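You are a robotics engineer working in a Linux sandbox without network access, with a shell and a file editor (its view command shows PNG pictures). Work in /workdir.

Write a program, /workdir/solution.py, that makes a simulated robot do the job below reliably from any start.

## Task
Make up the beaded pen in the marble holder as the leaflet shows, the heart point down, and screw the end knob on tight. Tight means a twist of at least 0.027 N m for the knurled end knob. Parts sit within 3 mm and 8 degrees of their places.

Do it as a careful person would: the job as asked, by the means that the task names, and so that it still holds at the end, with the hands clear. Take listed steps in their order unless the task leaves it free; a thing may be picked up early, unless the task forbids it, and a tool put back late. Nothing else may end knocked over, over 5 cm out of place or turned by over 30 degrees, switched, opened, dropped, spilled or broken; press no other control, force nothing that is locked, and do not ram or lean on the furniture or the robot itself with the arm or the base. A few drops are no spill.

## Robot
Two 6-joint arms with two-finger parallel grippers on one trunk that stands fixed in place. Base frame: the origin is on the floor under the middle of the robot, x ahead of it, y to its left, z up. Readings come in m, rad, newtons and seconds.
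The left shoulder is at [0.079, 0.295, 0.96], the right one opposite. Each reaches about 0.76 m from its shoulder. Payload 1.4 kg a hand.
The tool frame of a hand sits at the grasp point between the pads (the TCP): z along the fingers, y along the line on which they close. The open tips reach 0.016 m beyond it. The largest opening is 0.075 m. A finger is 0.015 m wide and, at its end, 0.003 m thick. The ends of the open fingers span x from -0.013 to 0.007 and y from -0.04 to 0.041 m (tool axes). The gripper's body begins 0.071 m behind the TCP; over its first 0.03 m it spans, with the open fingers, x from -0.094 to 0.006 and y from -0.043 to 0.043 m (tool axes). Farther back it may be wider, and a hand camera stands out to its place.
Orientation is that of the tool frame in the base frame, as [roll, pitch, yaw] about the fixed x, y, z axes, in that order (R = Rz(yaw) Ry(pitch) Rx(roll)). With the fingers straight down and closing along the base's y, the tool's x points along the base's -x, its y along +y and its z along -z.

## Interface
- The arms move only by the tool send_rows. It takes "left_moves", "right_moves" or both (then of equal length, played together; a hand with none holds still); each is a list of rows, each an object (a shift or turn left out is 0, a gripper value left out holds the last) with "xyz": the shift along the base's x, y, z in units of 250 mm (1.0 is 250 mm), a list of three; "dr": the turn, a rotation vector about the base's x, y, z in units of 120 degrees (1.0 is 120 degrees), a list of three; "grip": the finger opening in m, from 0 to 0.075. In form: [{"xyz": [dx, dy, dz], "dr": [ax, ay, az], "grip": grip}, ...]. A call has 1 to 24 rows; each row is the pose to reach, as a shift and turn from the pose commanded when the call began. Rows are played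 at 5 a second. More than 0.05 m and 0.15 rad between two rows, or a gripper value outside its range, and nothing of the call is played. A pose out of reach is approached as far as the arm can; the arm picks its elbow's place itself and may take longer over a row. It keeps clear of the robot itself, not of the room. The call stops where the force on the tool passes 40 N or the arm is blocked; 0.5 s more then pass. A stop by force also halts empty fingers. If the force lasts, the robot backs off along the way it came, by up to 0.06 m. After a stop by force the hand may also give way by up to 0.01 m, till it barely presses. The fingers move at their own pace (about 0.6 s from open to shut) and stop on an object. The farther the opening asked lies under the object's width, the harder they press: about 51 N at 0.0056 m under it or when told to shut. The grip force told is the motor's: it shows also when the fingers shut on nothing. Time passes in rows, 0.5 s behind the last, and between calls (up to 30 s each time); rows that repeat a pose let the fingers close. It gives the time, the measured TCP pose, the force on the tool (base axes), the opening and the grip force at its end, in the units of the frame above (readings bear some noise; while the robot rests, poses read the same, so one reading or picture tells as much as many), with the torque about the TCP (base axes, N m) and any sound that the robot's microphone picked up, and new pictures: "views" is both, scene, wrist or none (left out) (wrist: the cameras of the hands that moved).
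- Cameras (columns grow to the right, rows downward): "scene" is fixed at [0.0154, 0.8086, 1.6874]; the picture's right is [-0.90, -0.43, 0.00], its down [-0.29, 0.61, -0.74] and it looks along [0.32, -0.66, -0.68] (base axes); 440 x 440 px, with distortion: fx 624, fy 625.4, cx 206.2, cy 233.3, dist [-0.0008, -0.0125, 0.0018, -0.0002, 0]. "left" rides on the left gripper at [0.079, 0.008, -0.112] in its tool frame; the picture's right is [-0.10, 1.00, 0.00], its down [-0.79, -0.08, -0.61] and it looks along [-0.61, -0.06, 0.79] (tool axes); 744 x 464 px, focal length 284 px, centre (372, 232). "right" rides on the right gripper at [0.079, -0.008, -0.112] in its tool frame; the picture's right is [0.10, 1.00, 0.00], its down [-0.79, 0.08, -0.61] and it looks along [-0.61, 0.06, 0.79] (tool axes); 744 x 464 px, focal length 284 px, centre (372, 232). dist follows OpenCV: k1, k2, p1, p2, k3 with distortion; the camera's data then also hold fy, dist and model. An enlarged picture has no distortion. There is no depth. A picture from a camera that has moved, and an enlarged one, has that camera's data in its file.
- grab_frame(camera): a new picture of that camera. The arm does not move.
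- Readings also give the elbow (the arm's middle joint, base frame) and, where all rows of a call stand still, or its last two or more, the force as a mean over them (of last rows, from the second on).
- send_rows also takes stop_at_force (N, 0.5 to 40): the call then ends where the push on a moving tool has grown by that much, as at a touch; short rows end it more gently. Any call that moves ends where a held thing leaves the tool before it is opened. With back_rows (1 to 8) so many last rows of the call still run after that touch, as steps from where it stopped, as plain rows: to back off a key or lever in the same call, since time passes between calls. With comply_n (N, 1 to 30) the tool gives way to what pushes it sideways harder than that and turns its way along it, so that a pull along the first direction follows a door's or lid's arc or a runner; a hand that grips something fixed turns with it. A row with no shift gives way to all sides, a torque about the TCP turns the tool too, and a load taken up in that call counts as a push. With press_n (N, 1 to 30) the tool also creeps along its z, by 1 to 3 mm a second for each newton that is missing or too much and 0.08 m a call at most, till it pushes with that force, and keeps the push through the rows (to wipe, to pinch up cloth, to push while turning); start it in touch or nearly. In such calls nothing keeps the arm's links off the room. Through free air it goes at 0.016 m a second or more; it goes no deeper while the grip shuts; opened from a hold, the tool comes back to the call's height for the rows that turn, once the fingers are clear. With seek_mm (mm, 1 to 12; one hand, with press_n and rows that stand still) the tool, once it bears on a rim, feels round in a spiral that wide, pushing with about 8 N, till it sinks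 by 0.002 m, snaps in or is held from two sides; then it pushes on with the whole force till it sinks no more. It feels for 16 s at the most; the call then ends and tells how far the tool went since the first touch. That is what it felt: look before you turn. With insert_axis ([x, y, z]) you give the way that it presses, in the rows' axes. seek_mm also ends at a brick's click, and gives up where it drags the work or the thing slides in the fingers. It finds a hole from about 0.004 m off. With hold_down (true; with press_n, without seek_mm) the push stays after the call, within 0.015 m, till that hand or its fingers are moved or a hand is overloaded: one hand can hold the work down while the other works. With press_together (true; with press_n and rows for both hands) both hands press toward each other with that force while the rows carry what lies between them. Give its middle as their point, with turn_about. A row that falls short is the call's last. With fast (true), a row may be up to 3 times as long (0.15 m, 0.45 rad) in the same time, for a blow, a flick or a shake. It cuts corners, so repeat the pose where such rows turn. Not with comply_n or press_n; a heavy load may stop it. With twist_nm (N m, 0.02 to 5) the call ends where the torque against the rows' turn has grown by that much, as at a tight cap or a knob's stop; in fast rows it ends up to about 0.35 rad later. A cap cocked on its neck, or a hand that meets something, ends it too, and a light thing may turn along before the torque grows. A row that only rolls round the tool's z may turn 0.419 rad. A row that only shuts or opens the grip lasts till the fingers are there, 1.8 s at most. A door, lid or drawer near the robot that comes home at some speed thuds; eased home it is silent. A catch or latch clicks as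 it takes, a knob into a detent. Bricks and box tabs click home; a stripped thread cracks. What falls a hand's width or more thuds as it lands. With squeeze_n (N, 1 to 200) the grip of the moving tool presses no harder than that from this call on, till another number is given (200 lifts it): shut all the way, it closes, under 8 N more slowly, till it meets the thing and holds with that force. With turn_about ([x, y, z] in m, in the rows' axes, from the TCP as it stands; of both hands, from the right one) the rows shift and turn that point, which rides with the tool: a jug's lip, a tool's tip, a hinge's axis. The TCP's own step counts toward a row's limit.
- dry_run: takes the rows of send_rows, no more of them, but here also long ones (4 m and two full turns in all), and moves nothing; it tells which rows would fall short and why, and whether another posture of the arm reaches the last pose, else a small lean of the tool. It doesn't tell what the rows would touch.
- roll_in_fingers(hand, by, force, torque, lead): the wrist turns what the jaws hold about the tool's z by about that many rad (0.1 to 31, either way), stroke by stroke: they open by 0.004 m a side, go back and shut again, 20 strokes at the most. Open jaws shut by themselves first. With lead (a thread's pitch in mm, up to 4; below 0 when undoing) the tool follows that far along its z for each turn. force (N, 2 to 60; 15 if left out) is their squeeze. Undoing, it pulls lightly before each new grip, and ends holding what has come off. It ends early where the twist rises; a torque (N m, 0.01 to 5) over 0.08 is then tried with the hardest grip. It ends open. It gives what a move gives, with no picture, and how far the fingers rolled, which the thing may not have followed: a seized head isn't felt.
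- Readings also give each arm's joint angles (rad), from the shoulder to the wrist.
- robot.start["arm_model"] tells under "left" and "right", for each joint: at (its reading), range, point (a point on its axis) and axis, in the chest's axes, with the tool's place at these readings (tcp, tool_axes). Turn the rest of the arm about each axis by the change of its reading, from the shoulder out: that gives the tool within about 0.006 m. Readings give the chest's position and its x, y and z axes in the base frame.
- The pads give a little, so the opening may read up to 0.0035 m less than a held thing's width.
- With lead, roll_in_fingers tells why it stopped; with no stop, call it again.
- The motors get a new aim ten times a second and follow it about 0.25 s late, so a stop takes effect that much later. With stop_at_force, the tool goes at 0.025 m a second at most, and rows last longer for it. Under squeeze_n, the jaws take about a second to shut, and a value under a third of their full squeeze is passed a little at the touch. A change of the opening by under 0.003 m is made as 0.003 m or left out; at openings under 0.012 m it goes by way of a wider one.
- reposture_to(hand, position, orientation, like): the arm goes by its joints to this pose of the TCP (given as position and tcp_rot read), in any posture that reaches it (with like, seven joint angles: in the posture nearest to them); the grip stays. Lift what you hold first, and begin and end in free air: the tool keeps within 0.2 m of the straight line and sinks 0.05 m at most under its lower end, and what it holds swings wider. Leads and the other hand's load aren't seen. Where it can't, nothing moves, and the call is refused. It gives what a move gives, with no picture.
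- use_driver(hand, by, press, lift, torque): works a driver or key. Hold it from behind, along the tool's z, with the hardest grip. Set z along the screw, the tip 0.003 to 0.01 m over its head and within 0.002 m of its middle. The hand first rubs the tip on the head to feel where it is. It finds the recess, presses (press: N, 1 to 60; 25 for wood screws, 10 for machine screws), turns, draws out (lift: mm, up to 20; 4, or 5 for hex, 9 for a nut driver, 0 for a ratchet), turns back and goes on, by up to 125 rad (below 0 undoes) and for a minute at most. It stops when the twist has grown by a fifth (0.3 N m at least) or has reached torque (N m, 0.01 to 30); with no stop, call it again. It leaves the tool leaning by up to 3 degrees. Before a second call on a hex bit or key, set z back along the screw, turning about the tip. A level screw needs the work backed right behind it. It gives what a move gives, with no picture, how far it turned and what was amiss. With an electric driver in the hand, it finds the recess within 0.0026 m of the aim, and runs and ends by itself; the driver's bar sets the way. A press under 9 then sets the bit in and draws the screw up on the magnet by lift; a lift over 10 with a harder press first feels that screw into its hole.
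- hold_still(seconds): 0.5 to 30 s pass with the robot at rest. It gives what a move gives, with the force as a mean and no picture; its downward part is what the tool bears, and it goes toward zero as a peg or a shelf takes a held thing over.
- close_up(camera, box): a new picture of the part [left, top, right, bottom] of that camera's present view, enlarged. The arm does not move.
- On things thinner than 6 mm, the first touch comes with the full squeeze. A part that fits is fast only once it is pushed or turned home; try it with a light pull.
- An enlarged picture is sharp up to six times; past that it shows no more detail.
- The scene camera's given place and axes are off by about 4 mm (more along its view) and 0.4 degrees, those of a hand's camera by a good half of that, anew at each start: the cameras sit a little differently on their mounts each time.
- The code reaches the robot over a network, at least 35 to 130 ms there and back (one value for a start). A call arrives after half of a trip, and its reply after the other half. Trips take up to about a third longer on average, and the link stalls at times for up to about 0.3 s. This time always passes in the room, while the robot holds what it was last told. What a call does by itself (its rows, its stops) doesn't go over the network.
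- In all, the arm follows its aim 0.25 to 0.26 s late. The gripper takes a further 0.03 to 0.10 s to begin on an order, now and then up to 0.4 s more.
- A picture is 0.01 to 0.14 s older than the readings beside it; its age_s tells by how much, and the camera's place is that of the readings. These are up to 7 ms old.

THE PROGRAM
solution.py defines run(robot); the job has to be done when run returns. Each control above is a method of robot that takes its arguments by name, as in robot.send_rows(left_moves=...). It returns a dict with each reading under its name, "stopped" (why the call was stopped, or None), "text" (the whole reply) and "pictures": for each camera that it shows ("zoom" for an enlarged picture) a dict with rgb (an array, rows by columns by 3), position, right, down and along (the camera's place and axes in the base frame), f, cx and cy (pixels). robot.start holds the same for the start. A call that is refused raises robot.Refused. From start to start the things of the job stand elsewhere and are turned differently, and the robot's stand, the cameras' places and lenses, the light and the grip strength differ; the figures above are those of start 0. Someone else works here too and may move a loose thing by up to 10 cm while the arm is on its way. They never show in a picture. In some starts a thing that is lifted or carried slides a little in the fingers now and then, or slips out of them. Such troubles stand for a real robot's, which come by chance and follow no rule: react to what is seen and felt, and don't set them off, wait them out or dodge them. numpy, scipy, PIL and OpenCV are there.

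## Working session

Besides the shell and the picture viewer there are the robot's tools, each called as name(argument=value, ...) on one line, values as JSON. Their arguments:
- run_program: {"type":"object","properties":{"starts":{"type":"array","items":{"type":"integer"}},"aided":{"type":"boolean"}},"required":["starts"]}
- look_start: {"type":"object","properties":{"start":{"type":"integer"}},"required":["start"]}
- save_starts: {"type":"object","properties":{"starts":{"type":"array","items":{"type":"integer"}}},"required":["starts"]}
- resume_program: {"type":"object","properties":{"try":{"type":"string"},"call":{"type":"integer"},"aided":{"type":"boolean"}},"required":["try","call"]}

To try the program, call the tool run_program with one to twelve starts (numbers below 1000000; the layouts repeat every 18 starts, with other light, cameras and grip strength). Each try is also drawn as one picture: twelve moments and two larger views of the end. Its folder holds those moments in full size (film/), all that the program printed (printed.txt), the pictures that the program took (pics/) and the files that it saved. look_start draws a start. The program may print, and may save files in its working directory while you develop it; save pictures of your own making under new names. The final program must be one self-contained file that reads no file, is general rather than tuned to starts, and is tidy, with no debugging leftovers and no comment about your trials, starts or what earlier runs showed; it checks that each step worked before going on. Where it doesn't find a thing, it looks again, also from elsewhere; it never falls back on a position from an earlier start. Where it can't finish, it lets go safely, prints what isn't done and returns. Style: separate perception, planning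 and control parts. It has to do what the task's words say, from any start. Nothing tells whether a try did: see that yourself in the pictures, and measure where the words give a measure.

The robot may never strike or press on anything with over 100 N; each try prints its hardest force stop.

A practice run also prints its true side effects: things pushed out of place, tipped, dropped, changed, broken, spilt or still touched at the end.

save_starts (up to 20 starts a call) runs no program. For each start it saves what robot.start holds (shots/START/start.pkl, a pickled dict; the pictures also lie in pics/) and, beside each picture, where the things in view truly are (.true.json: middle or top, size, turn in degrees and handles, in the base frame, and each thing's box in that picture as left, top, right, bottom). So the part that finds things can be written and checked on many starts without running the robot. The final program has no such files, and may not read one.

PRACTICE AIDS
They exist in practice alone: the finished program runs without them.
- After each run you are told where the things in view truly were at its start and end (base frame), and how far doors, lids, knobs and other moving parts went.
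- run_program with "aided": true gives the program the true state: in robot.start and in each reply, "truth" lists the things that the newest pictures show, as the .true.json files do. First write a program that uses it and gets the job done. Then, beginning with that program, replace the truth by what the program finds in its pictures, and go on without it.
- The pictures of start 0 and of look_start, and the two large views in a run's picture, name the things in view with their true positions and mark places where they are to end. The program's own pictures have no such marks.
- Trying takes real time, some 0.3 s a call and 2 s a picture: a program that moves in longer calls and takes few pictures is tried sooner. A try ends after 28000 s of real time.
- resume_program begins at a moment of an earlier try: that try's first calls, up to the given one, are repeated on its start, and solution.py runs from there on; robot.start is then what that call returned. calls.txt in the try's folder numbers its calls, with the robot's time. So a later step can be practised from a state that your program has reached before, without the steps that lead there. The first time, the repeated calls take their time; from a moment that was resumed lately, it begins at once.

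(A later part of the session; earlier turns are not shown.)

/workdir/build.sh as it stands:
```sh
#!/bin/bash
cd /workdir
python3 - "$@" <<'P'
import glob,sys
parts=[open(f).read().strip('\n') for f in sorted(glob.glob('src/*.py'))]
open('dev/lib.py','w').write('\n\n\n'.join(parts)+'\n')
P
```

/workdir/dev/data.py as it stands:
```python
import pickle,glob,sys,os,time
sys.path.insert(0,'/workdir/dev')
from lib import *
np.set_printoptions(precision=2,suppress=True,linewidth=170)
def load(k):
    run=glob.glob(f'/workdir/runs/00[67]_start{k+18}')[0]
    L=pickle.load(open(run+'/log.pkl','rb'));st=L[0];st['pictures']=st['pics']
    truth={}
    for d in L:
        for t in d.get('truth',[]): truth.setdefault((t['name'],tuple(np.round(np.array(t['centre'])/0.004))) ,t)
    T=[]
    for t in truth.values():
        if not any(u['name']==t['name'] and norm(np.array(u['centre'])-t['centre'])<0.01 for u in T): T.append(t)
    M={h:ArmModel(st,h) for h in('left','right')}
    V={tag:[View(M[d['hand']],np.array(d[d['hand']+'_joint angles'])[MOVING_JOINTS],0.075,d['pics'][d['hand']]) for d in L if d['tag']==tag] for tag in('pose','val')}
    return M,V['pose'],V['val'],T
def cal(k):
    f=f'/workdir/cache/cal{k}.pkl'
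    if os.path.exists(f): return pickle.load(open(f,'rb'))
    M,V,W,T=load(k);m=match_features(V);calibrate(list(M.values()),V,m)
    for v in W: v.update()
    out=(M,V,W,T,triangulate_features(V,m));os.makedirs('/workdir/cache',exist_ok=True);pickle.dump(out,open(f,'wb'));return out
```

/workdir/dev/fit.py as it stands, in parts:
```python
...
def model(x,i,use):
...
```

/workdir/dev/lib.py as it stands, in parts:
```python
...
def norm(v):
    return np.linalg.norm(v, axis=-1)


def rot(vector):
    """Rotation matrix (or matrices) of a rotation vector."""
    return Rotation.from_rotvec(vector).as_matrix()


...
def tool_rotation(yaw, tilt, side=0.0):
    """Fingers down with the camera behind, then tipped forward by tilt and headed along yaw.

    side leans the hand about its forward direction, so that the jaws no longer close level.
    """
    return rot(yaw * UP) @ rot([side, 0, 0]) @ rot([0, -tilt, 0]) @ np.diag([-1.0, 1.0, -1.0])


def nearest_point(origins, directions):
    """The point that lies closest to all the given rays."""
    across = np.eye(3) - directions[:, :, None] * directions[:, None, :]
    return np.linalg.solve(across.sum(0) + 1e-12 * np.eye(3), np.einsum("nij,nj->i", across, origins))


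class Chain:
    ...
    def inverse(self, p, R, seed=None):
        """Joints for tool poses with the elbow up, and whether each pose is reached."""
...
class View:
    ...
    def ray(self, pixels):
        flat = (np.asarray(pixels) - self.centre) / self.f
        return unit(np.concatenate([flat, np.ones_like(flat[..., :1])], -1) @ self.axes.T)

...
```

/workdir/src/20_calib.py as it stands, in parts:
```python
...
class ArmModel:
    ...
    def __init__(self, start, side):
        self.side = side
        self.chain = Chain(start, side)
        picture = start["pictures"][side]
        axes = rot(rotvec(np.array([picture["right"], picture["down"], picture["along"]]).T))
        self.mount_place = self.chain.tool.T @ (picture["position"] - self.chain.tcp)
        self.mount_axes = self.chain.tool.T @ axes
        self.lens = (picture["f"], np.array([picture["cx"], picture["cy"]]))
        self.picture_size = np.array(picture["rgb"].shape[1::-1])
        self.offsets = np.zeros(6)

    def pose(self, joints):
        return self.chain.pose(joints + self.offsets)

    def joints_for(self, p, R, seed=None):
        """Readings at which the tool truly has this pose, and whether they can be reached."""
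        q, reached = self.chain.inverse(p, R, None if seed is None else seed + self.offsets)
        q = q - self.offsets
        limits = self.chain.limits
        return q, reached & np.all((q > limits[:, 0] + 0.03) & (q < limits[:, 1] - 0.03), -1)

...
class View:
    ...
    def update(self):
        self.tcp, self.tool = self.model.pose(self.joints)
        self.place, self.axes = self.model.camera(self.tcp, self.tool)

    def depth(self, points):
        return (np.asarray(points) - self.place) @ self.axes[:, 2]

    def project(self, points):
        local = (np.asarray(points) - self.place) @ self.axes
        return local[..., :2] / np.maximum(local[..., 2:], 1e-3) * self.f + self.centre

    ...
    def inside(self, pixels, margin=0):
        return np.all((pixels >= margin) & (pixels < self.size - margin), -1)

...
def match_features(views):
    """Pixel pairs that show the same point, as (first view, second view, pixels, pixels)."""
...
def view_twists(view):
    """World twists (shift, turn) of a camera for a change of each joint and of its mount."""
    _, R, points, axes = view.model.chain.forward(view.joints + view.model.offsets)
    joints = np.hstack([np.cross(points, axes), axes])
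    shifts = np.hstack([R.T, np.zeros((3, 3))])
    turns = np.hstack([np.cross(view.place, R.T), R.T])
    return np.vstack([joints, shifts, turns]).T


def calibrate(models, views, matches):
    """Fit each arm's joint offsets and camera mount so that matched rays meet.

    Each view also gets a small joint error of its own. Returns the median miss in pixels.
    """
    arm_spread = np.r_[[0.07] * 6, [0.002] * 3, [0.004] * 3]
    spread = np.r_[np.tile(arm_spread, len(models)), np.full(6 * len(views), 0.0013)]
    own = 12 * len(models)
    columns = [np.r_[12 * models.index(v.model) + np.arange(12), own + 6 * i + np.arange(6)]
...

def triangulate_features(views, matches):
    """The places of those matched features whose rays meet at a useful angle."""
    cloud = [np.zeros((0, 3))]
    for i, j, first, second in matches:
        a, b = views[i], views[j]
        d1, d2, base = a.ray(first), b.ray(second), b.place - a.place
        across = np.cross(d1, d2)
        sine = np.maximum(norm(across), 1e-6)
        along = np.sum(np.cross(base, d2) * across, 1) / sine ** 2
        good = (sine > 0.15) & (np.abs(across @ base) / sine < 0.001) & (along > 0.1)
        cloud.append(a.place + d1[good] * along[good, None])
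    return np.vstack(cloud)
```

```bash
cd /workdir/dev; cat > t5.py <<'E'
from data import *
def matches(k,V):
    f=f'/workdir/cache/m{k}.pkl'
    if not os.path.exists(f): os.makedirs('/workdir/cache',exist_ok=True);pickle.dump(match_features(V),open(f,'wb'))
    return pickle.load(open(f,'rb'))
def blob(v,n,c):
    hsv=cv2.cvtColor(v.rgb,cv2.COLOR_RGB2HSV).astype(int);h,s=hsv[...,0],hsv[...,1]
    m={'green bead':(h>45)&(h<90)&(s>60),'purple bead':(h>120)&(h<160)&(s>50)}[n]
    m=ndimage.binary_fill_holes(m).astype(np.uint8)
    nn,lab,stt,cen=cv2.connectedComponentsWithStats(m);uv=v.project(c)
    if not v.inside(uv,20): return
    A=np.pi*(0.008*v.f/v.depth(c))**2
    o=[k for k in range(1,nn) if stt[k,4]>0.7*A and np.linalg.norm(cen[k]+.5-uv)<25]
    if len(o)==1: return cen[o[0]]+.5
if __name__=='__main__':
  for k in range(18):
    M,V,W,T=load(k);m=matches(k,V+W);m=[x for x in m if x[1]<len(V)]
    r=calibrate(list(M.values()),V,m)
    for v in W: v.update()
    print(k,end=' ')
    for t in T:
        if t['name'] in('green bead','purple bead'):
            c=np.array(t['centre']);o=[(v,blob(v,t['name'],c)) for v in V];o=[a for a in o if a[1] is not None]
            if len(o)<3: continue
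            X=nearest_point(np.array([v.place for v,_ in o]),np.array([v.ray(u) for v,u in o]))
            print(len(o),((X-c)*1000).round(1),end=' ')
            for v in W:
                u=blob(v,t['name'],c)
                if u is not None: print(v.model.side[0],((u-v.project(X))*v.depth(X)/v.f*1000).round(1),end=' ')
    print()
E
timeout 560 python3 -u t5.py
```

```text
0 7 [ 2.9  6.9 -9.5] l [2.7 1. ] l [2.9 2.3] r [-2.8  1.2] 10 [ 1.4  5.2 -7. ] l [3.1 0.4] 
1 4 [ -5.3 -19.1  -8.9] l [2.7 0.5] l [3.2 1.3] 4 [  4.7 -12.6  -5.2] r [-2.1  0.7] 
2 10 [-9.5 16.9 -5.4] l [ 3.5 -1.1] l [4.3 0.3] r [-3.   0.7] 5 [-17.8  19.3  -8.3] r [-4.1  1.1] 
3 12 [-12.5 -13.6  -5.7] l [ 4.  -0.2] l [4.5 0.6] r [-2.1 -0.9] 10 [-6.9 -7.7 -1.8] 
4 12 [ 2.5 -6.1  2.9] l [3.8 2.5] r [-3.7  1.3] 13 [ 3.3 -6.9  2.1] l [3.4 1.3] l [3.7 2.3] r [-3.5  0.5] r [-4.1  1.5] 
5 11 [ -3.6 -15.3  -3. ] l [3.1 3. ] r [-3.3  1.7] r [-3.6  1.8] 5 [ -3.4 -22.6  -7. ] l [3.5 1. ] l [2.7 2. ] r [-3.4  0.8] 
6 10 [-13.3  -7.4  -8.6] l [ 1.5 -1.1] l [1.4 0.8] r [-2.6  1.3] 12 [-9.3 -5.5 -7.8] l [ 1.8 -0.6] r [-1.4  0.3] 
7 6 [10.4 19.7  1.4] 5 [16.5 27.3 -0.5] 
8 11 [-4.7 12.3 -1. ] l [3.2 0.2] l [4.5 2.4] r [-3.1  4.9] 11 [-8.8 11.3 -1.8] l [2.5 2.1] r [-6.  5.] 
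9 12 [-7.  -0.8 -6.5] l [3.  2.8] l [3.5 1.9] r [-3.1  1.8] r [-2.8  0.8] 
10 12 [ 2.3 25.3 -1.9] l [3.9 0.8] l [3.1 1. ] r [-1.7  1.3] 8 [-6.  19.  -1.6] r [-2.9  3.2] r [-3.7  2.4] 
11 12 [-6.5 -2.5 -4.8] l [3.7 0.7] l [4.8 1.5] r [-2.3  1.7] 12 [-5.  -2.6 -5.2] l [2.4 0.4] r [-3.2  1.3] 
12 14 [ -6.7   7.5 -11.1] l [ 4.9 -0.8] l [3.6 1. ] r [-3.4  1.4] 10 [-6.   5.8 -7.9] l [ 3.5 -0.5] l [2.6 1. ] r [-3.2  1.5] r [-3.3  2.9] 
13 14 [-1.1 -2.1 -8.7] l [ 2.6 -0.6] r [-3.5  1.4] r [-5.3  1.7] 10 [-1.1 -2.7 -5.4] 
14 11 [-13.4  -0.9  -8.4] l [ 3.  -0.4] l [2.8 1.7] r [-1.6  1.7] 9 [-13.5  -1.5  -8.4] l [2.9 0.6] r [-4.3  1.5] r [-4.2  3. ] 
15 12 [ -2.6 -10.6  -1.5] l [3.1 1.9] r [-4.5 -0.1] r [-5.7 -0.2] 11 [-6.2 -7.  -1.7] l [5.6 2.1] 
16 14 [-4.4  1.2 -8.6] l [2.1 1.8] r [-2.5  0.4] r [-4.6  1.4] 12 [-3.9  1.2 -7.3] l [ 1.8 -0.3] r [-2.3  1.4] 
17 9 [-24.3  15.1  -6.8] 9 [-20.7  12.3  -4.2] 
```

```bash
cd /workdir; python3 - <<'E'
s=open('src/20_calib.py').read()
a=s.index('def calibrate');b=s.index('def triangulate_features')
s=s[:a]+'''def ray_miss(place_a, rays_a, place_b, rays_b):
    """The angle by which paired rays of two cameras fail to meet."""
    base = place_b - place_a
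    across_a, across_b = np.cross(base, rays_a), np.cross(base, rays_b)
    return np.sum(across_a * rays_b, -1) / np.sqrt(np.sum(across_a ** 2 + across_b ** 2, -1) + 1e-6)


def calibrate(models, views, matches):
    """Fit each arm's joint offsets and camera mount so that matched rays meet.

    Each view also gets a small joint error of its own. Returns the median miss in pixels.
    """
    arm_spread = np.r_[[0.07] * 6, [0.002] * 3, [0.004] * 3]
    spread = np.r_[np.tile(arm_spread, len(models)), np.full(6 * len(views), 0.0013)]
    own = 12 * len(models)
    columns = [np.r_[12 * models.index(v.model) + np.arange(12), own + 6 * i + np.arange(6)]
               for i, v in enumerate(views)]
    mounts = [(m.mount_place, m.mount_axes) for m in models]
    readings = [v.joints for v in views]
    nudge = 1e-6
    shifts, turns = nudge * np.eye(7, 3, -1), rot(nudge * np.eye(7, 3, -4))
    x = np.zeros(len(spread))
    for scale in (30, 20, 12, 8, 5, 3, 2, 1.5, 1, 0.7, 0.5, 0.5, 0.4, 0.4, 0.4, 0.4):
        twists = [np.hstack([t, t[:, :6]]) for t in map(view_twists, views)]
        normal, gradient, misses = np.diag(spread ** -2.0), x / spread ** 2, []
        for i, j, first, second in matches:
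            a, b = views[i], views[j]
            nudged = a.f * ray_miss((turns @ a.place + shifts)[:, None], a.ray(first) @ turns.transpose(0, 2, 1),
                                    b.place, b.ray(second))
            miss, slope = nudged[0], (nudged[1:] - nudged[0]) / nudge
            weight = 1 / (1 + (miss / scale) ** 2) / max(scale, 1.0) ** 2
            relative = np.zeros((6, len(x)))
            relative[:, columns[i]] += twists[i]
            relative[:, columns[j]] -= twists[j]
            normal += relative.T @ ((slope * weight) @ slope.T) @ relative
            gradient += relative.T @ (slope @ (miss * weight))
            misses.append(np.abs(miss))
        x -= np.linalg.solve(normal, gradient)
        for k, (model, (place, axes)) in enumerate(zip(models, mounts)):
            model.offsets, shift, turn = np.split(x[12 * k:12 * k + 12].copy(), [6, 9])
            model.mount_place, model.mount_axes = place + shift, rot(turn) @ axes
        for i, view in enumerate(views):
            view.joints = readings[i] + x[own + 6 * i:own + 6 * i + 6]
            view.update()
    return float(np.median(np.concatenate(misses)))


'''+s[b:]
open('src/20_calib.py','w').write(s)
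E
./build.sh; cd dev; cat > t6.py <<'E'
from t5 import *
for k in range(0,18,2):
    M,V,W,T=load(k);A=V+W;m=matches(k,A);q0=np.array([v.joints for v in A])
    r=calibrate(list(M.values()),A,m)
    d=(np.array([v.joints for v in A])-q0)*1000
    print(k,'%.2f'%r,*[np.degrees(M[h].offsets).round(1) for h in M],'own',d.std(0).round(1),end=' ')
    for t in T:
        if t['name'] in('green bead','purple bead'):
            c=np.array(t['centre']);o=[(v,blob(v,t['name'],c)) for v in V];o=[a for a in o if a[1] is not None]
            if len(o)<3: continue
            X=nearest_point(np.array([v.place for v,_ in o]),np.array([v.ray(u) for v,u in o]))
            print(len(o),((X-c)*1000).round(1),end=' ')
    print()
    if k==4: print(d.round(1))
E
timeout 560 python3 -u t6.py
```

```text
0 0.23 [-0.2  0.6  0.7 -1.1  1.4 -0.3] [ 0.9  1.2 -0.3 -2.2  0.4  0.7] own [1.4 0.6 0.5 0.4 1.2 0.6] 7 [ 3.3  7.5 -8.7] 9 [ 1.9  5.5 -6.4] 
2 0.19 [-2.5  0.3  1.9  3.8 -0.1  0.4] [ 3.1  0.9 -0.1 -0.9  0.1 -2.6] own [1.7 0.7 0.9 0.8 1.2 0.7] 10 [-8.9 17.4 -3.1] 7 [-17.4  19.8  -5.8] 
4 0.24 [ 1.3  0.2 -0.5 -2.2  1.1  1.8] [-1.   0.6 -0.3  0.1 -0.2  2.2] own [1.4 0.6 0.7 0.6 1.  0.7] 12 [ 2.6 -5.9  2.2] 13 [ 3.4 -6.6  1.4] 
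[[ 0.5 -0.5 -0.4 -0.3  0.2 -0.5]
 [-1.3  0.3  0.1 -0.2  1.3  0.7]
 [ 0.1 -0.8 -1.1 -1.   0.2 -0. ]
 [-2.2 -1.  -1.5 -1.1  1.7  0.6]
 [-0.9  0.3  0.1  0.  -0.1  0.3]
 [-1.  -0.4 -0.1 -0.  -0.8  0.8]
 [-0.6  0.3  0.7  0.8  0.2  0.1]
 [ 1.2  0.8  0.6  0.5 -0.7 -1. ]
 [-0.7 -0.8 -1.  -0.9  0.2  0.5]
 [-0.1 -0.3 -0.2 -0.   0.1 -0. ]
 [-0.7 -0.5 -0.5 -0.5 -1.1  0.8]
 [-0.1 -0.7 -1.  -0.6  0.7 -0.6]
 [-1.5 -0.1  0.   0.  -0.1  0.8]
 [-1.4  0.2  0.3  0.2  0.2  0.8]
 [-1.5 -0.1  0.1  0.2  2.2 -0.4]
 [ 1.5  0.9  1.3  1.4  0.4 -1.3]
 [ 2.4  0.5  0.5  0.4 -1.3 -0.2]
 [ 1.8  0.5  1.1  0.9 -0.8 -0.9]
 [ 1.9  0.8  0.6  0.1 -1.4  0.4]
 [ 2.7  0.6  0.5  0.3 -1.3 -0.9]]
6 0.25 [ 2.6  0.5 -0.  -0.2  2.7 -6.3] [-0.6  0.7  0.6  3.4  1.6  0.7] own [1.2 0.7 0.8 0.7 0.9 0.6] 10 [-13.1  -7.4  -6.2] 12 [-8.8 -5.6 -5.4] 
8 0.29 [-1.1  0.9  0.5  2.1  1.6  0.6] [ 1.7  0.7  0.3 -2.4 -0.7  1.7] own [1.1 0.7 0.8 0.6 0.6 0.5] 11 [-4.6 13.  -3. ] 11 [-8.9 12.1 -3.6] 
10 0.22 [-3.   0.8  0.3  3.  -0.8 -3. ] [ 3.2  0.8 -0.8 -3.4  0.4  0.1] own [1.5 0.8 0.9 0.7 0.8 0.8] 11 [ 2.5 25.8 -2.2] 8 [-6.1 19.3 -1.6] 
12 0.25 [-0.7  0.9  0.5  0.9  0.1 -0.7] [ 1.2  1.2 -0.4 -0.5  1.2  2.7] own [1.5 0.6 0.6 0.4 1.  0.7] 14 [-6.8  7.7 -9.9] 10 [-5.9  6.  -7.1] 
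14 0.35 [-0.2  1.   0.5  1.6  0.9  5.7] [ 0.3  1.2 -0.   1.1 -0.  -2.1] own [1.1 0.6 0.7 0.5 0.6 0.6] 11 [-11.9   0.8  -9.7] 9 [-12.7   0.2  -9.2] 
16 0.23 [ 0.3  0.6  0.2 -0.1  0.5 -0.2] [ 0.6  1.3 -0.5  0.3  1.3  0.4] own [1.3 0.7 0.7 0.5 0.8 0.7] 14 [-4.4  0.3 -4.6] 11 [-4.2  0.3 -3.4] 
```

```bash
cd /workdir/dev; cat > t7.py <<'E'
from t5 import *
for k in [10,2,12,4]:
    M,V,W,T=load(k);A=V+W;m=matches(k,A);q0=np.array([v.joints for v in A])
    print(k,'cross',sum(len(x[2]) for x in m if A[x[0]].model is not A[x[1]].model),'same',sum(len(x[2]) for x in m if A[x[0]].model is A[x[1]].model))
    for mode in ['both','sep']:
      M,V,W,T=load(k);A=V+W
      r=calibrate(list(M.values()),A,m if mode=='both' else [x for x in m if A[x[0]].model is A[x[1]].model])
      cm=np.concatenate([abs(284*ray_miss(A[i].place,A[i].ray(a),A[j].place,A[j].ray(b))) for i,j,a,b in m if A[i].model is not A[j].model])
      print(' ',mode,'%.2f cross %.2f'%(r,np.median(cm)),*[np.degrees(M[h].offsets).round(1) for h in M])
      for t in T:
        if t['name'] in('green bead','purple bead'):
          c=np.array(t['centre']);print('     ',c,end=' ')
          for h in M:
            o=[(v,blob(v,t['name'],c)) for v in A if v.model.side==h];o=[a for a in o if a[1] is not None]
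            if len(o)<3: continue
            X=nearest_point(np.array([v.place for v,_ in o]),np.array([v.ray(u) for v,u in o]))
            print(h,len(o),((X-c)*1000).round(1),'%.1f'%np.mean([norm(v.project(X)-u) for v,u in o]),end=' ')
          print()
E
timeout 560 python3 -u t7.py
```

```text
10 cross 1674 same 2105
  both 0.22 cross 0.25 [-3.   0.8  0.3  3.  -0.8 -3. ] [ 3.2  0.8 -0.8 -3.4  0.4  0.1]
      [ 0.55 -0.09  0.75] left 8 [ 2.4 26.1 -1.9] 0.3 right 6 [ 3.  26.1 -3. ] 0.1 
      [0.43 0.1  0.75] left 5 [-6.1 19.4 -1.4] 0.4 right 5 [-5.9 19.3 -1.8] 0.5 
  sep 0.21 cross 6.09 [ 0.   0.7 -0.1  3.4 -0.9 -2.8] [ 0.   0.7 -0.6 -3.6  0.4  0.2]
      [ 0.55 -0.09  0.75] left 9 [-15.6  -1.    0.8] 0.4 right 7 [15.6 -0.7 -4. ] 0.2 
      [0.43 0.1  0.75] left 8 [-15.6  -0.7   0.4] 0.6 
2 cross 2055 same 2634
  both 0.19 cross 0.19 [-2.5  0.3  1.9  3.8 -0.1  0.4] [ 3.1  0.9 -0.1 -0.9  0.1 -2.6]
      [ 0.44 -0.11  0.75] left 6 [-8.5 17.1 -3.3] 0.5 right 6 [-8.6 17.6 -4.3] 0.4 
      [0.52 0.04 0.75] left 7 [-17.5  20.   -5.7] 0.3 
  sep 0.19 cross 4.23 [ 0.   0.2  1.7  4.  -0.1  0.7] [ 0.   0.9 -0.2 -0.9 -0.  -2.4]
      [ 0.44 -0.11  0.75] left 4 [-24.3  -0.2  -2.6] 0.2 right 8 [ 1.8 -1.3 -4.2] 0.5 
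      [0.52 0.04 0.75] left 7 [-27.4   0.7  -5.5] 0.4 right 5 [ 2.9 -1.8 -7.2] 0.4 
12 cross 1209 same 2056
  both 0.25 cross 0.31 [-0.7  0.9  0.5  0.9  0.1 -0.7] [ 1.2  1.2 -0.4 -0.5  1.2  2.7]
      [0.63 0.07 0.75] left 10 [-7.3  8.1 -9.3] 0.3 right 7 [ -6.4   7.8 -10.4] 0.3 
      [0.49 0.04 0.75] left 8 [-6.2  6.2 -6.7] 0.3 right 6 [-4.6  6.5 -8.3] 0.6 
  sep 0.23 cross 2.32 [ 0.   0.9  0.4  0.9  0.  -0.6] [ 0.   1.4 -0.7 -0.4  1.2  2.9]
      [0.63 0.07 0.75] left 10 [-9.5  0.7 -9.9] 0.4 right 7 [  4.5  -2.5 -11.2] 0.4 
      [0.49 0.04 0.75] left 8 [-9.2  0.4 -6.8] 0.3 right 6 [ 4.8 -0.7 -9.8] 0.7 
4 cross 1358 same 1919
  both 0.24 cross 0.27 [ 1.3  0.2 -0.5 -2.2  1.1  1.8] [-1.   0.6 -0.3  0.1 -0.2  2.2]
      [ 0.46 -0.02  0.75] left 7 [ 2.2 -5.4  3. ] 0.6 right 7 [ 3.8 -5.2  0.6] 0.2 
      [0.5  0.   0.75] left 10 [ 3.1 -5.9  2. ] 0.6 right 7 [ 4.6 -6.4 -0.1] 0.4 
  sep 0.25 cross 5.14 [ 0.   0.  -0.5 -2.3  1.1  1.9] [ 0.   1.  -0.7  0.1 -0.2  2.4]
      [ 0.46 -0.02  0.75] left 7 [11.8  1.4  3.3] 0.7 right 7 [ 0.1  3.4 -3.2] 0.4 
      [0.5  0.   0.75] left 8 [12.3  1.9  2.7] 0.6 right 7 [ 0.8  2.8 -4.3] 0.6 
```

```bash
cd /workdir; python3 - <<'E'
s=open('src/20_calib.py').read()
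s=s.replace('''        self.offsets = np.zeros(6)

    def pose(self, joints):
        return self.chain.pose(joints + self.offsets)
''','''        self.offsets = np.zeros(6)
        self.shift = np.zeros(3)

    def forward(self, joints):
        p, R, points, axes = self.chain.forward(joints + self.offsets)
        return p + self.shift, R, points + self.shift, axes

    def pose(self, joints):
        return self.forward(joints)[:2]
''')
s=s.replace("self.chain.inverse(p, R, None","self.chain.inverse(p - self.shift, R, None")
s=s.replace('''change of each joint and of its mount."""
    _, R, points, axes = view.model.chain.forward(view.joints + view.model.offsets)''','''change of each joint, of its mount and of the arm's place."""
    _, R, points, axes = view.model.forward(view.joints)''')
s=s.replace("np.vstack([joints, shifts, turns]).T","np.vstack([joints, shifts, turns, np.eye(3, 6)]).T")
s=s.replace("np.r_[[0.07] * 6, [0.002] * 3, [0.004] * 3]","np.r_[0.003, 0.02, 0.02, [0.07] * 3, [0.002] * 3, [0.004] * 3, 0.02, 0.005, 0.005]")
s=s.replace("own = 12 * len(models)","per_arm = len(arm_spread)\n    own = per_arm * len(models)")
s=s.replace("12 * models.index(v.model) + np.arange(12)","per_arm * models.index(v.model) + np.arange(per_arm)")
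s=s.replace("model.offsets, shift, turn = np.split(x[12 * k:12 * k + 12].copy(), [6, 9])","model.offsets, shift, turn, model.shift = np.split(x[per_arm * k:per_arm * (k + 1)].copy(), [6, 9, 12])")
s=s.replace("joint offsets and camera mount so","joint offsets, place and camera mount so")
open('src/20_calib.py','w').write(s)
E
./build.sh; cd dev; cat > t6.py <<'E'
from t5 import *
for k in range(0,18):
    M,V,W,T=load(k);A=V+W;m=matches(k,A);q0=np.array([v.joints for v in A])
    r=calibrate(list(M.values()),V,[x for x in m if x[1]<len(V)])
    for v in W: v.update()
    d=(np.array([v.joints for v in A])-q0)*1000
    print(k,'%.2f'%r,*[str(np.degrees(M[h].offsets).round(1))+str((M[h].shift*1000).round(0))+str(((M[h].pose(M[h].chain.rest)[0]-M[h].chain.tcp)*1000).round(0)) for h in M],'own',d[:16].std(0).round(1),end='\n     ')
    for t in T:
        if t['name'] in('green bead','purple bead'):
            c=np.array(t['centre']);o=[(v,blob(v,t['name'],c)) for v in V];o=[a for a in o if a[1] is not None]
            if len(o)<3: continue
            X=nearest_point(np.array([v.place for v,_ in o]),np.array([v.ray(u) for v,u in o]))
            print(len(o),((X-c)*1000).round(1),end=' ')
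            for v in W:
                u=blob(v,t['name'],c)
                if u is not None: print(v.model.side[0],((u-v.project(X))*v.depth(X)/v.f*1000).round(1),end=' ')
    print()
E
timeout 560 python3 -u t6.py
```

```text
0 0.25 [ 0.1  0.7  0.6 -1.   1.4 -0.6][ 2. -0. -1.][ 2.  4. -6.] [ 0.1  1.1  0.1 -2.5  0.4  0.6][-2.  0.  1.][ 6.  6. -7.] own [0.8 0.5 0.5 0.4 0.9 0.4]
     7 [ 2.4  3.  -9.9] l [3.2 1. ] l [3.2 2.4] r [-3.1  0.8] 9 [ 1.1  2.2 -7.5] l [3.6 0.5] 
1 0.20 [ 0.4  0.1  0.1 -3.5  2.6 -3.6][-13.  -4.  -0.][ 2.  1. -4.] [0.3 0.5 0.5 2.3 1.8 0.4][13.  4.  0.][ 7. -6. -3.] own [1.  0.6 0.7 0.6 1.  0.7]
     6 [-2.8  2.4 -4.8] l [4.2 0.4] l [4.6 0.9] r [-3.3  0.5] 4 [-1.9  1.1 -1.7] r [-4.   0.6] 
2 0.20 [ 0.1  0.7  1.7  3.6 -0.1  0.3][14.  1. -1.][-7.  6. -7.] [ 0.2  1.2  0.1 -1.4  0.  -2.6][-14.  -1.   1.][-9.  0. -6.] own [1.1 0.8 0.8 0.7 0.8 0.6]
     11 [-12.8  -1.2  -7. ] l [ 3.6 -1.1] l [4.5 0.5] r [-2.9  0.4] 10 [-13.5  -1.3  -9.8] l [ 3.5 -1.3] l [3.3 0.1] r [-2.9  0.2] r [-4.   0.9] 
3 0.29 [ 0.1  0.8  0.1 -1.9  0.6 -2.2][-10.   2.   1.][-2.  3. -4.] [ 0.1  0.9  0.5  2.7 -0.1  2.1][10. -2. -1.][-0. -8. -5.] own [0.7 0.8 0.8 0.7 0.5 0.5]
     13 [-6.6  1.4 -8.6] l [ 4.2 -0.3] l [4.1 0.5] r [-3.2 -0.2] r [-1.9 -0.5] 10 [-7.1  2.2 -4.6] l [5.2 4.4] r [-1.9  0.7] 
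4 0.24 [ 0.1  0.5 -0.7 -2.4  1.1  1.8][-6.  2. -1.][ 6. -3. -3.] [ 0.1  0.7 -0.  -0.4 -0.3  2.1][ 6. -2.  1.][ 7.  2. -2.] own [0.9 0.5 0.5 0.5 0.8 0.5]
     12 [ 3.9  2.4 -1.3] l [3.6 0.4] l [3.3 2. ] r [-3.2  0.7] 11 [ 4.6  2.5 -2.2] l [3.6 0.3] l [3.4 1.8] r [-3.4 -0.2] r [-3.4  1.1] 
5 0.31 [ 0.1  0.8 -0.  -3.8 -0.6  2.1][-11.   6.  -0.][ 5.  0. -6.] [ 0.1  1.2 -0.1  2.5 -0.5  1.1][11. -6.  0.][  3. -11.  -4.] own [0.8 0.6 0.5 0.4 0.6 0.6]
     13 [-1.  -2.5 -9. ] l [3.4 2.1] r [-2.8  0. ] r [-2.5  1.3] 5 [  2.1  -2.2 -14.8] l [4.5 1.4] l [2.1 3. ] r [-3.7  1.1] 
6 0.25 [ 0.4  0.2  0.5 -0.4  2.5 -6.9][-8. -5. -2.][-6.  6. -4.] [0.4 0.7 1.1 2.8 1.7 0.2][8. 5. 2.][-1. -8. -5.] own [0.8 0.7 0.8 0.6 0.7 0.5]
     11 [-11.2   3.   -4.4] l [ 3.7 -0.9] l [3.3 0.7] r [-3.8  0.5] 11 [-10.9   2.   -4.2] l [3. 0.] r [-4.3  0.9] r [-6.   1.6] 
7 0.20 [-0.1  1.2 -0.6  0.9 -0.9  0.4][16.  5.  1.][16.  2. -2.] [-0.1  1.1 -1.3 -5.6 -0.6  1.5][-16.  -5.  -1.][10. 11. -4.] own [1.  0.7 0.7 0.5 0.9 0.8]
     7 [10.1  0.3 -4.2] l [2.3 1.3] r [-2.4  1.9] 7 [10.4 -1.2 -7.1] l [3.8 2.5] l [2.8 1.8] r [-1.4  0.9] 
8 0.29 [0.2 0.9 0.5 2.  1.4 0.4][ 8.  2. -2.][-2.  6. -6.] [ 0.2  1.   0.2 -2.6 -0.8  1.7][-8. -2.  2.][-3.  9. -5.] own [0.5 0.5 0.6 0.5 0.5 0.3]
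     11 [-4.9  4.7 -5.2] l [ 3.7 -0.4] l [4.7 2.5] r [-2.5  2.3] 11 [-6.1  4.5 -5.7] l [2.8 2.3] r [-3.7  3.4] r [-4.3  2.8] 
9 0.21 [-0.2  1.3 -0.2 -0.   0.6  1. ][-5.  3.  0.][-3.  4. -5.] [-0.2  0.7  0.4  0.4 -2.8 -0.8][ 5. -3. -0.][-2.  1. -3.] own [0.7 0.5 0.4 0.3 0.8 0.5]
     12 [-6.5  5.2 -7.9] l [1.8 2.9] l [2.7 2.2] r [-2.6  1.8] r [-2.4  1.2] 
10 0.23 [ 0.   0.9  0.2  2.9 -0.9 -3.1][16.  1. -2.][ 4.  7. -4.] [ 0.   1.  -0.6 -3.7  0.4  0.1][-16.  -1.   2.][-2. 11. -3.] own [1.  0.8 0.8 0.6 0.7 0.7]
     13 [-0.9 -1.5 -4.4] l [3.7 0.9] l [2.8 1.2] r [-1.8  0.8] 10 [ 0.3 -0.3 -3.9] l [1.9 0.4] r [-2.2  2.2] r [-2.8  1.6] 
11 0.24 [-0.2  1.2  0.  -0.2 -2.6 -1.1][ 2.  4. -1.][-1. -1. -7.] [-0.2  1.7 -0.4  0.7 -0.1 -0.7][-2. -4.  1.][-1. -5. -4.] own [0.9 0.6 0.6 0.4 0.8 0.5]
     11 [-6.2 -4.9 -8.4] l [2.1 1. ] l [3.8 1.9] r [-1.6  1.5] 12 [-4.4 -2.9 -8.5] l [1.9 1. ] r [-1.   0.5] 
12 0.27 [ 0.1  1.1  0.4  0.7  0.1 -0.9][ 5.  1. -1.][ 0.  3. -7.] [ 0.1  1.3 -0.2 -0.8  1.2  2.7][-5. -1.  1.][ 0.  2. -6.] own [0.9 0.4 0.4 0.3 0.8 0.5]
     14 [ -3.8  -1.6 -13.3] l [ 5.5 -0.8] l [3.8 1.2] r [-3.8  1.1] 11 [ -4.   -1.1 -10.4] l [ 3.8 -0.7] l [2.5 1.1] r [-3.2  0.9] r [-2.6  2.5] 
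13 0.24 [-0.   1.2 -0.3 -0.9 -1.4  1.9][ 1.  3. -2.][ 5. -4. -7.] [-0.   1.6  0.1 -1.2  1.2  1.8][-1. -3.  2.][ 5. -2. -8.] own [0.6 0.5 0.5 0.4 0.5 0.4]
     14 [ -0.2  -3.  -11.4] l [ 2.4 -0. ] r [-3.   0.6] r [-4.5  1.3] 10 [-0.9 -3.8 -8.1] 
14 0.43 [0.  1.1 0.4 1.5 0.8 5.6][ 1.  2. -1.][-7.  0. -6.] [ 0.   1.   0.2  1.  -0.1 -2. ][-1. -2.  1.][-4. -7. -5.] own [0.6 0.5 0.5 0.4 0.5 0.4]
     11 [-11.   -2.5 -11.4] l [ 3.  -0.5] l [2.4 1.9] r [-1.6  1.9] 9 [-11.4  -1.3 -10.6] l [3.2 0.5] r [-3.4  1.6] r [-2.8  3. ] 
15 0.27 [-0.2  0.1 -0.2 -1.9 -0.9  1.5][-8.  4. -1.][ 0. -2. -2.] [-0.2  0.8  0.1  1.  -1.5 -2.1][ 8. -4.  1.][ 2. -6. -2.] own [0.6 0.5 0.6 0.4 0.9 0.5]
     12 [-2.7  0.3 -2.5] l [2.7 2. ] l [2.8 2.7] r [-3.8  0.4] r [-4.5  0.7] 11 [-0.7 -0.7 -1.8] l [4.3 2.1] 
16 0.23 [ 0.1  0.7  0.2 -0.3  0.5 -0.5][ 1. -0. -2.][ 2.  0. -6.] [ 0.1  1.2  0.2 -0.3  1.3  0.2][-1.  0.  2.][ 3. -1. -5.] own [0.8 0.6 0.6 0.5 0.6 0.5]
     14 [-3.8 -1.1 -6.7] l [3.5 1.8] r [-4.   1.1] r [-4.7  2.2] 11 [-4.2 -1.2 -5.5] l [ 3.8 -0.2] r [-3.   1.9] 
17 0.32 [-0.   0.8  1.7  4.1 -1.9  1.9][14.  4. -4.][-10.  -1.  -8.] [-0.   1.5  0.2 -0.8 -0.   3.3][-14.  -4.   4.][-12.   0.  -6.] own [0.7 0.6 0.6 0.5 0.5 0.6]
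     13 [-17.9  -2.9  -9.2] l [2.4 0.9] r [-3.3  1.9] r [-3.9  1.6] 10 [-17.5  -1.1  -6.6] 
```

```bash
cd /workdir/dev; cat > t8.py <<'E'
from t5 import *
def grav(m,q):
    p,R,P,A=m.chain.forward(q)
    ms=[(1.2,1,(P[1]+P[2])/2),(1.0,2,(P[2]+P[3])/2),(0.45,3,P[3]),(0.4,4,P[4]),(0.7,5,P[5]+R[:,2]*0.04)]
    t=np.zeros(6)
    for mm,j,c in ms:
        for i in range(j+1): t[i]+=A[i]@np.cross(c-P[i],[0,0,-9.8*mm])
    return t
def cal2(models,views,matches,D,sp):
    arm_spread = np.r_[0.003, 0.02, 0.02, [0.07] * 3, [0.002] * 3, [0.004] * 3, 0.02, 0.005, 0.005]
    n=len(sp);pa=15;own=30+n
    spread = np.r_[np.tile(arm_spread,2),sp,np.full(6 * len(views), 0.0009)]
    columns = [np.r_[pa * models.index(v.model) + np.arange(pa), own + 6 * i + np.arange(6),30+np.arange(n)] for i, v in enumerate(views)]
    mounts = [(m.mount_place, m.mount_axes) for m in models];readings = [v.joints for v in views]
    nudge = 1e-6;shifts, turns = nudge * np.eye(7, 3, -1), rot(nudge * np.eye(7, 3, -4));x = np.zeros(len(spread))
    for scale in (30, 20, 12, 8, 5, 3, 2, 1.5, 1, 0.7, 0.5, 0.5, 0.4, 0.4, 0.4, 0.4):
        twists = [np.hstack([t, t[:, :6],t[:,:6]@d]) for t,d in zip(map(view_twists, views),D)]
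        normal, gradient, misses = np.diag(spread ** -2.0), x / spread ** 2, []
        for i, j, first, second in matches:
            a, b = views[i], views[j]
            nudged = a.f * ray_miss((turns @ a.place + shifts)[:, None], a.ray(first) @ turns.transpose(0, 2, 1),b.place, b.ray(second))
            miss, slope = nudged[0], (nudged[1:] - nudged[0]) / nudge
            weight = 1 / (1 + (miss / scale) ** 2) / max(scale, 0.5) ** 2
            relative = np.zeros((6, len(x)));relative[:, columns[i]] += twists[i];relative[:, columns[j]] -= twists[j]
            normal += relative.T @ ((slope * weight) @ slope.T) @ relative;gradient += relative.T @ (slope @ (miss * weight));misses.append(np.abs(miss))
        x -= np.linalg.solve(normal, gradient)
        for k, (model, (place, axes)) in enumerate(zip(models, mounts)):
            model.offsets, shift, turn, model.shift = np.split(x[pa * k:pa * (k + 1)].copy(), [6, 9, 12])
            model.mount_place, model.mount_axes = place + shift, rot(turn) @ axes
        for i, view in enumerate(views):
            view.joints = readings[i] + x[own + 6 * i:own + 6 * i + 6]+D[i]@x[30:own];view.update()
    return x[30:own],x[own:].reshape(-1,6),np.sqrt(np.diag(np.linalg.inv(normal)))[30:own]
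X=[];O=[]
for k in range(18):
    M,V,W,T=load(k);A=V+W;m=matches(k,A);D=[]
    for h in M:
        prev=M[h].chain.rest if h=='left' else M[h].joints_for(np.array([.24,-.4,1.]),tool_rotation(0,0))[0]
        for v in A:
            if v.model.side!=h: continue
            g=grav(v.model,v.joints)
            v.D=np.hstack([np.diag(np.sign(v.joints-prev)),np.diag(g)]);prev=v.joints
    x,o,sd=cal2(list(M.values()),A,m,[v.D for v in A],np.r_[[0.005]*6,[0.01]*6]);X.append(x*1000);O.append(o*1000)
    print(k,(x*1000).round(1),(o*1000).std(0).round(1),end=' ')
    for t in T:
        if t['name'] in('green bead','purple bead'):
            c=np.array(t['centre']);o=[(v,blob(v,t['name'],c)) for v in V];o=[a for a in o if a[1] is not None]
            if len(o)>2:print(((nearest_point(np.array([v.place for v,_ in o]),np.array([v.ray(u) for v,u in o]))-c)*1000).round(0),end='')
    print()
print(np.mean(X,0),np.std(X,0),sd*1000);print(np.mean(O,0).round(1))
E
timeout 560 python3 -u t8.py
```

```text
0 [-2.5 -0.7  0.5 -0.1 -1.6 -0.8  0.   0.3 -0.6  6.9 20.1  0. ] [0.5 0.4 0.3 0.3 0.6 0.5] [ 3.  3. -9.][ 2.  2. -7.]
1 [-2.3  0.2  1.6 -0.1 -2.6 -1.   0.   0.   1.   1.3  6.   0. ] [0.7 0.4 0.3 0.4 0.6 0.6] [-0.  2. -5.][-0.  1. -2.]
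2 [-2.8 -0.2  0.4 -0.3 -1.7 -0.9  0.   0.6  3.5  6.6 14.4 -0. ] [0.4 0.4 0.6 0.5 0.4 0.4] [-11.  -1.  -6.][-12.  -1.  -8.]
3 [-2.1 -0.6 -0.6 -1.2 -2.5 -1.4  0.   0.7  1.  10.9  9.   0. ] [0.6 0.5 0.5 0.4 0.6 0.4] [-5.  2. -9.][-5.  2. -5.]
4 [-2.5 -0.7  0.3 -0.1 -1.8 -0.4  0.   0.6  0.8  4.8 14.7  0. ] [0.6 0.3 0.3 0.3 0.6 0.5] [ 5.  2. -2.][ 6.  2. -3.]
5 [-2.4 -0.1  1.1  0.4 -1.3 -0.8  0.   0.7  3.3  0.2 11.4  0. ] [0.5 0.5 0.4 0.3 0.7 0.6] [-1. -2. -9.][  1.  -2. -13.]
6 [-2.7 -0.1  1.  -1.1 -2.3 -0.9  0.   0.1  0.6  5.7  3.9 -0. ] [0.6 0.3 0.4 0.4 0.6 0.5] [-8.  3. -3.][-8.  2. -3.]
7 [-2.1 -0.6  0.2 -0.1 -1.4 -1.   0.   0.8 -0.7  8.4 14.2  0. ] [0.7 0.5 0.5 0.5 1.1 0.7] [11.  1. -6.][11. -1. -8.]
8 [-2.6 -1.1 -1.  -1.1 -1.1 -0.   0.   0.9  0.9  8.7  8.4  0. ] [0.5 0.3 0.4 0.3 0.8 0.4] [-4.  4. -7.][-5.  4. -7.]
9 [-2.6 -0.6 -0.6 -0.5 -1.1 -0.8  0.   0.7 -0.2  7.  16.4 -0. ] [0.6 0.3 0.3 0.3 0.6 0.5] [-7.  5. -8.]
10 [-2.5 -0.9  0.2 -0.8 -0.7 -0.4  0.   1.  -0.1  6.7 16.1  0. ] [0.5 0.4 0.5 0.4 0.5 0.5] [-1. -1. -3.][ 1. -1. -3.]
11 [-2.1 -0.7  0.3  0.5 -0.8 -0.9  0.   1.1 -0.2  8.4 20.3  0. ] [0.5 0.4 0.4 0.3 0.7 0.4] [-6. -5. -7.][-4. -4. -7.]
12 [-2.3 -0.3  0.4  0.2 -2.  -1.   0.   0.5  0.3  7.9  6.7 -0. ] [0.8 0.3 0.3 0.2 0.6 0.5] [ -2.  -2. -12.][ -2.  -1. -10.]
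13 [-2.  -0.6 -0.6 -0.5 -1.7 -0.2  0.   0.6  0.4  5.8  9.3  0. ] [0.5 0.3 0.3 0.2 0.5 0.3] [  1.  -3. -10.][ 1. -4. -7.]
14 [-1.9 -0.8 -0.7 -1.  -1.7 -0.3  0.   0.7  0.6  8.   8.3  0. ] [0.6 0.4 0.4 0.3 0.5 0.5] [-10.  -1. -12.][-10.  -1. -12.]
15 [-2.4  0.1  0.5  0.1 -1.7 -0.4  0.   0.6  1.9  4.3 13.9  0. ] [0.6 0.3 0.4 0.4 1.1 0.5] [-2. -0. -4.][-0. -1. -4.]
16 [-2.4 -0.5  0.4 -0.7 -2.4 -1.2  0.   0.4 -2.3 11.5  2.9 -0. ] [0.4 0.4 0.4 0.3 0.5 0.4] [-1. -1. -5.][-2. -1. -4.]
17 [-2.4 -0.8  0.6  0.3 -0.8 -0.7  0.   0.8  3.1  7.3 15.5  0. ] [0.6 0.5 0.5 0.5 0.7 0.6] [-15.  -2.  -9.][-15.  -1.  -7.]
[-2.36 -0.5   0.22 -0.33 -1.62 -0.72  0.    0.62  0.74  6.69 11.75  0.  ] [0.25 0.34 0.66 0.54 0.57 0.34 0.   0.27 1.44 2.77 5.06 0.  ] [ 0.31  0.39  0.55  0.55  0.43  0.46 10.    0.23  1.89  2.77  4.67 10.  ]
[[-0.   0.1  0.1  0.   0.4 -0.1]
 [-0.   0.1  0.  -0.   0.1 -0.1]
 [ 0.1 -0.3 -0.4 -0.3  0.   0. ]
 [ 0.7 -0.1 -0.1 -0.  -0.6 -0.3]
 [-0.   0.2  0.3  0.3 -0.1  0. ]
 [-0.5 -0.1 -0.1 -0.2 -0.7  0.7]
 [-0.3 -0.  -0.   0.2  0.6 -0.2]
 [ 0.2  0.2  0.1  0.1  0.4 -0.2]
 [-0.3  0.2  0.2 -0.  -0.   0.3]
 [-0.   0.  -0.1 -0.1  0.1 -0.1]
 [ 0.1 -0.2 -0.3 -0.1 -0.1  0. ]
 [ 0.4  0.  -0.   0.  -0.3 -0.3]
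 [ 0.   0.1  0.2  0.2 -0.1 -0. ]
 [-0.2  0.   0.  -0.1 -0.5  0.5]
 [-0.  -0.3 -0.1  0.   0.6 -0.1]
 [ 0.1  0.1  0.   0.   0.3 -0.3]
 [-0.1 -0.1 -0.2 -0.2 -0.   0.2]
 [-0.   0.1  0.2  0.3 -0.1  0.1]
 [-0.2  0.1 -0.  -0.  -0.1  0.2]
 [ 0.1  0.   0.1  0.1  0.  -0.1]]
```

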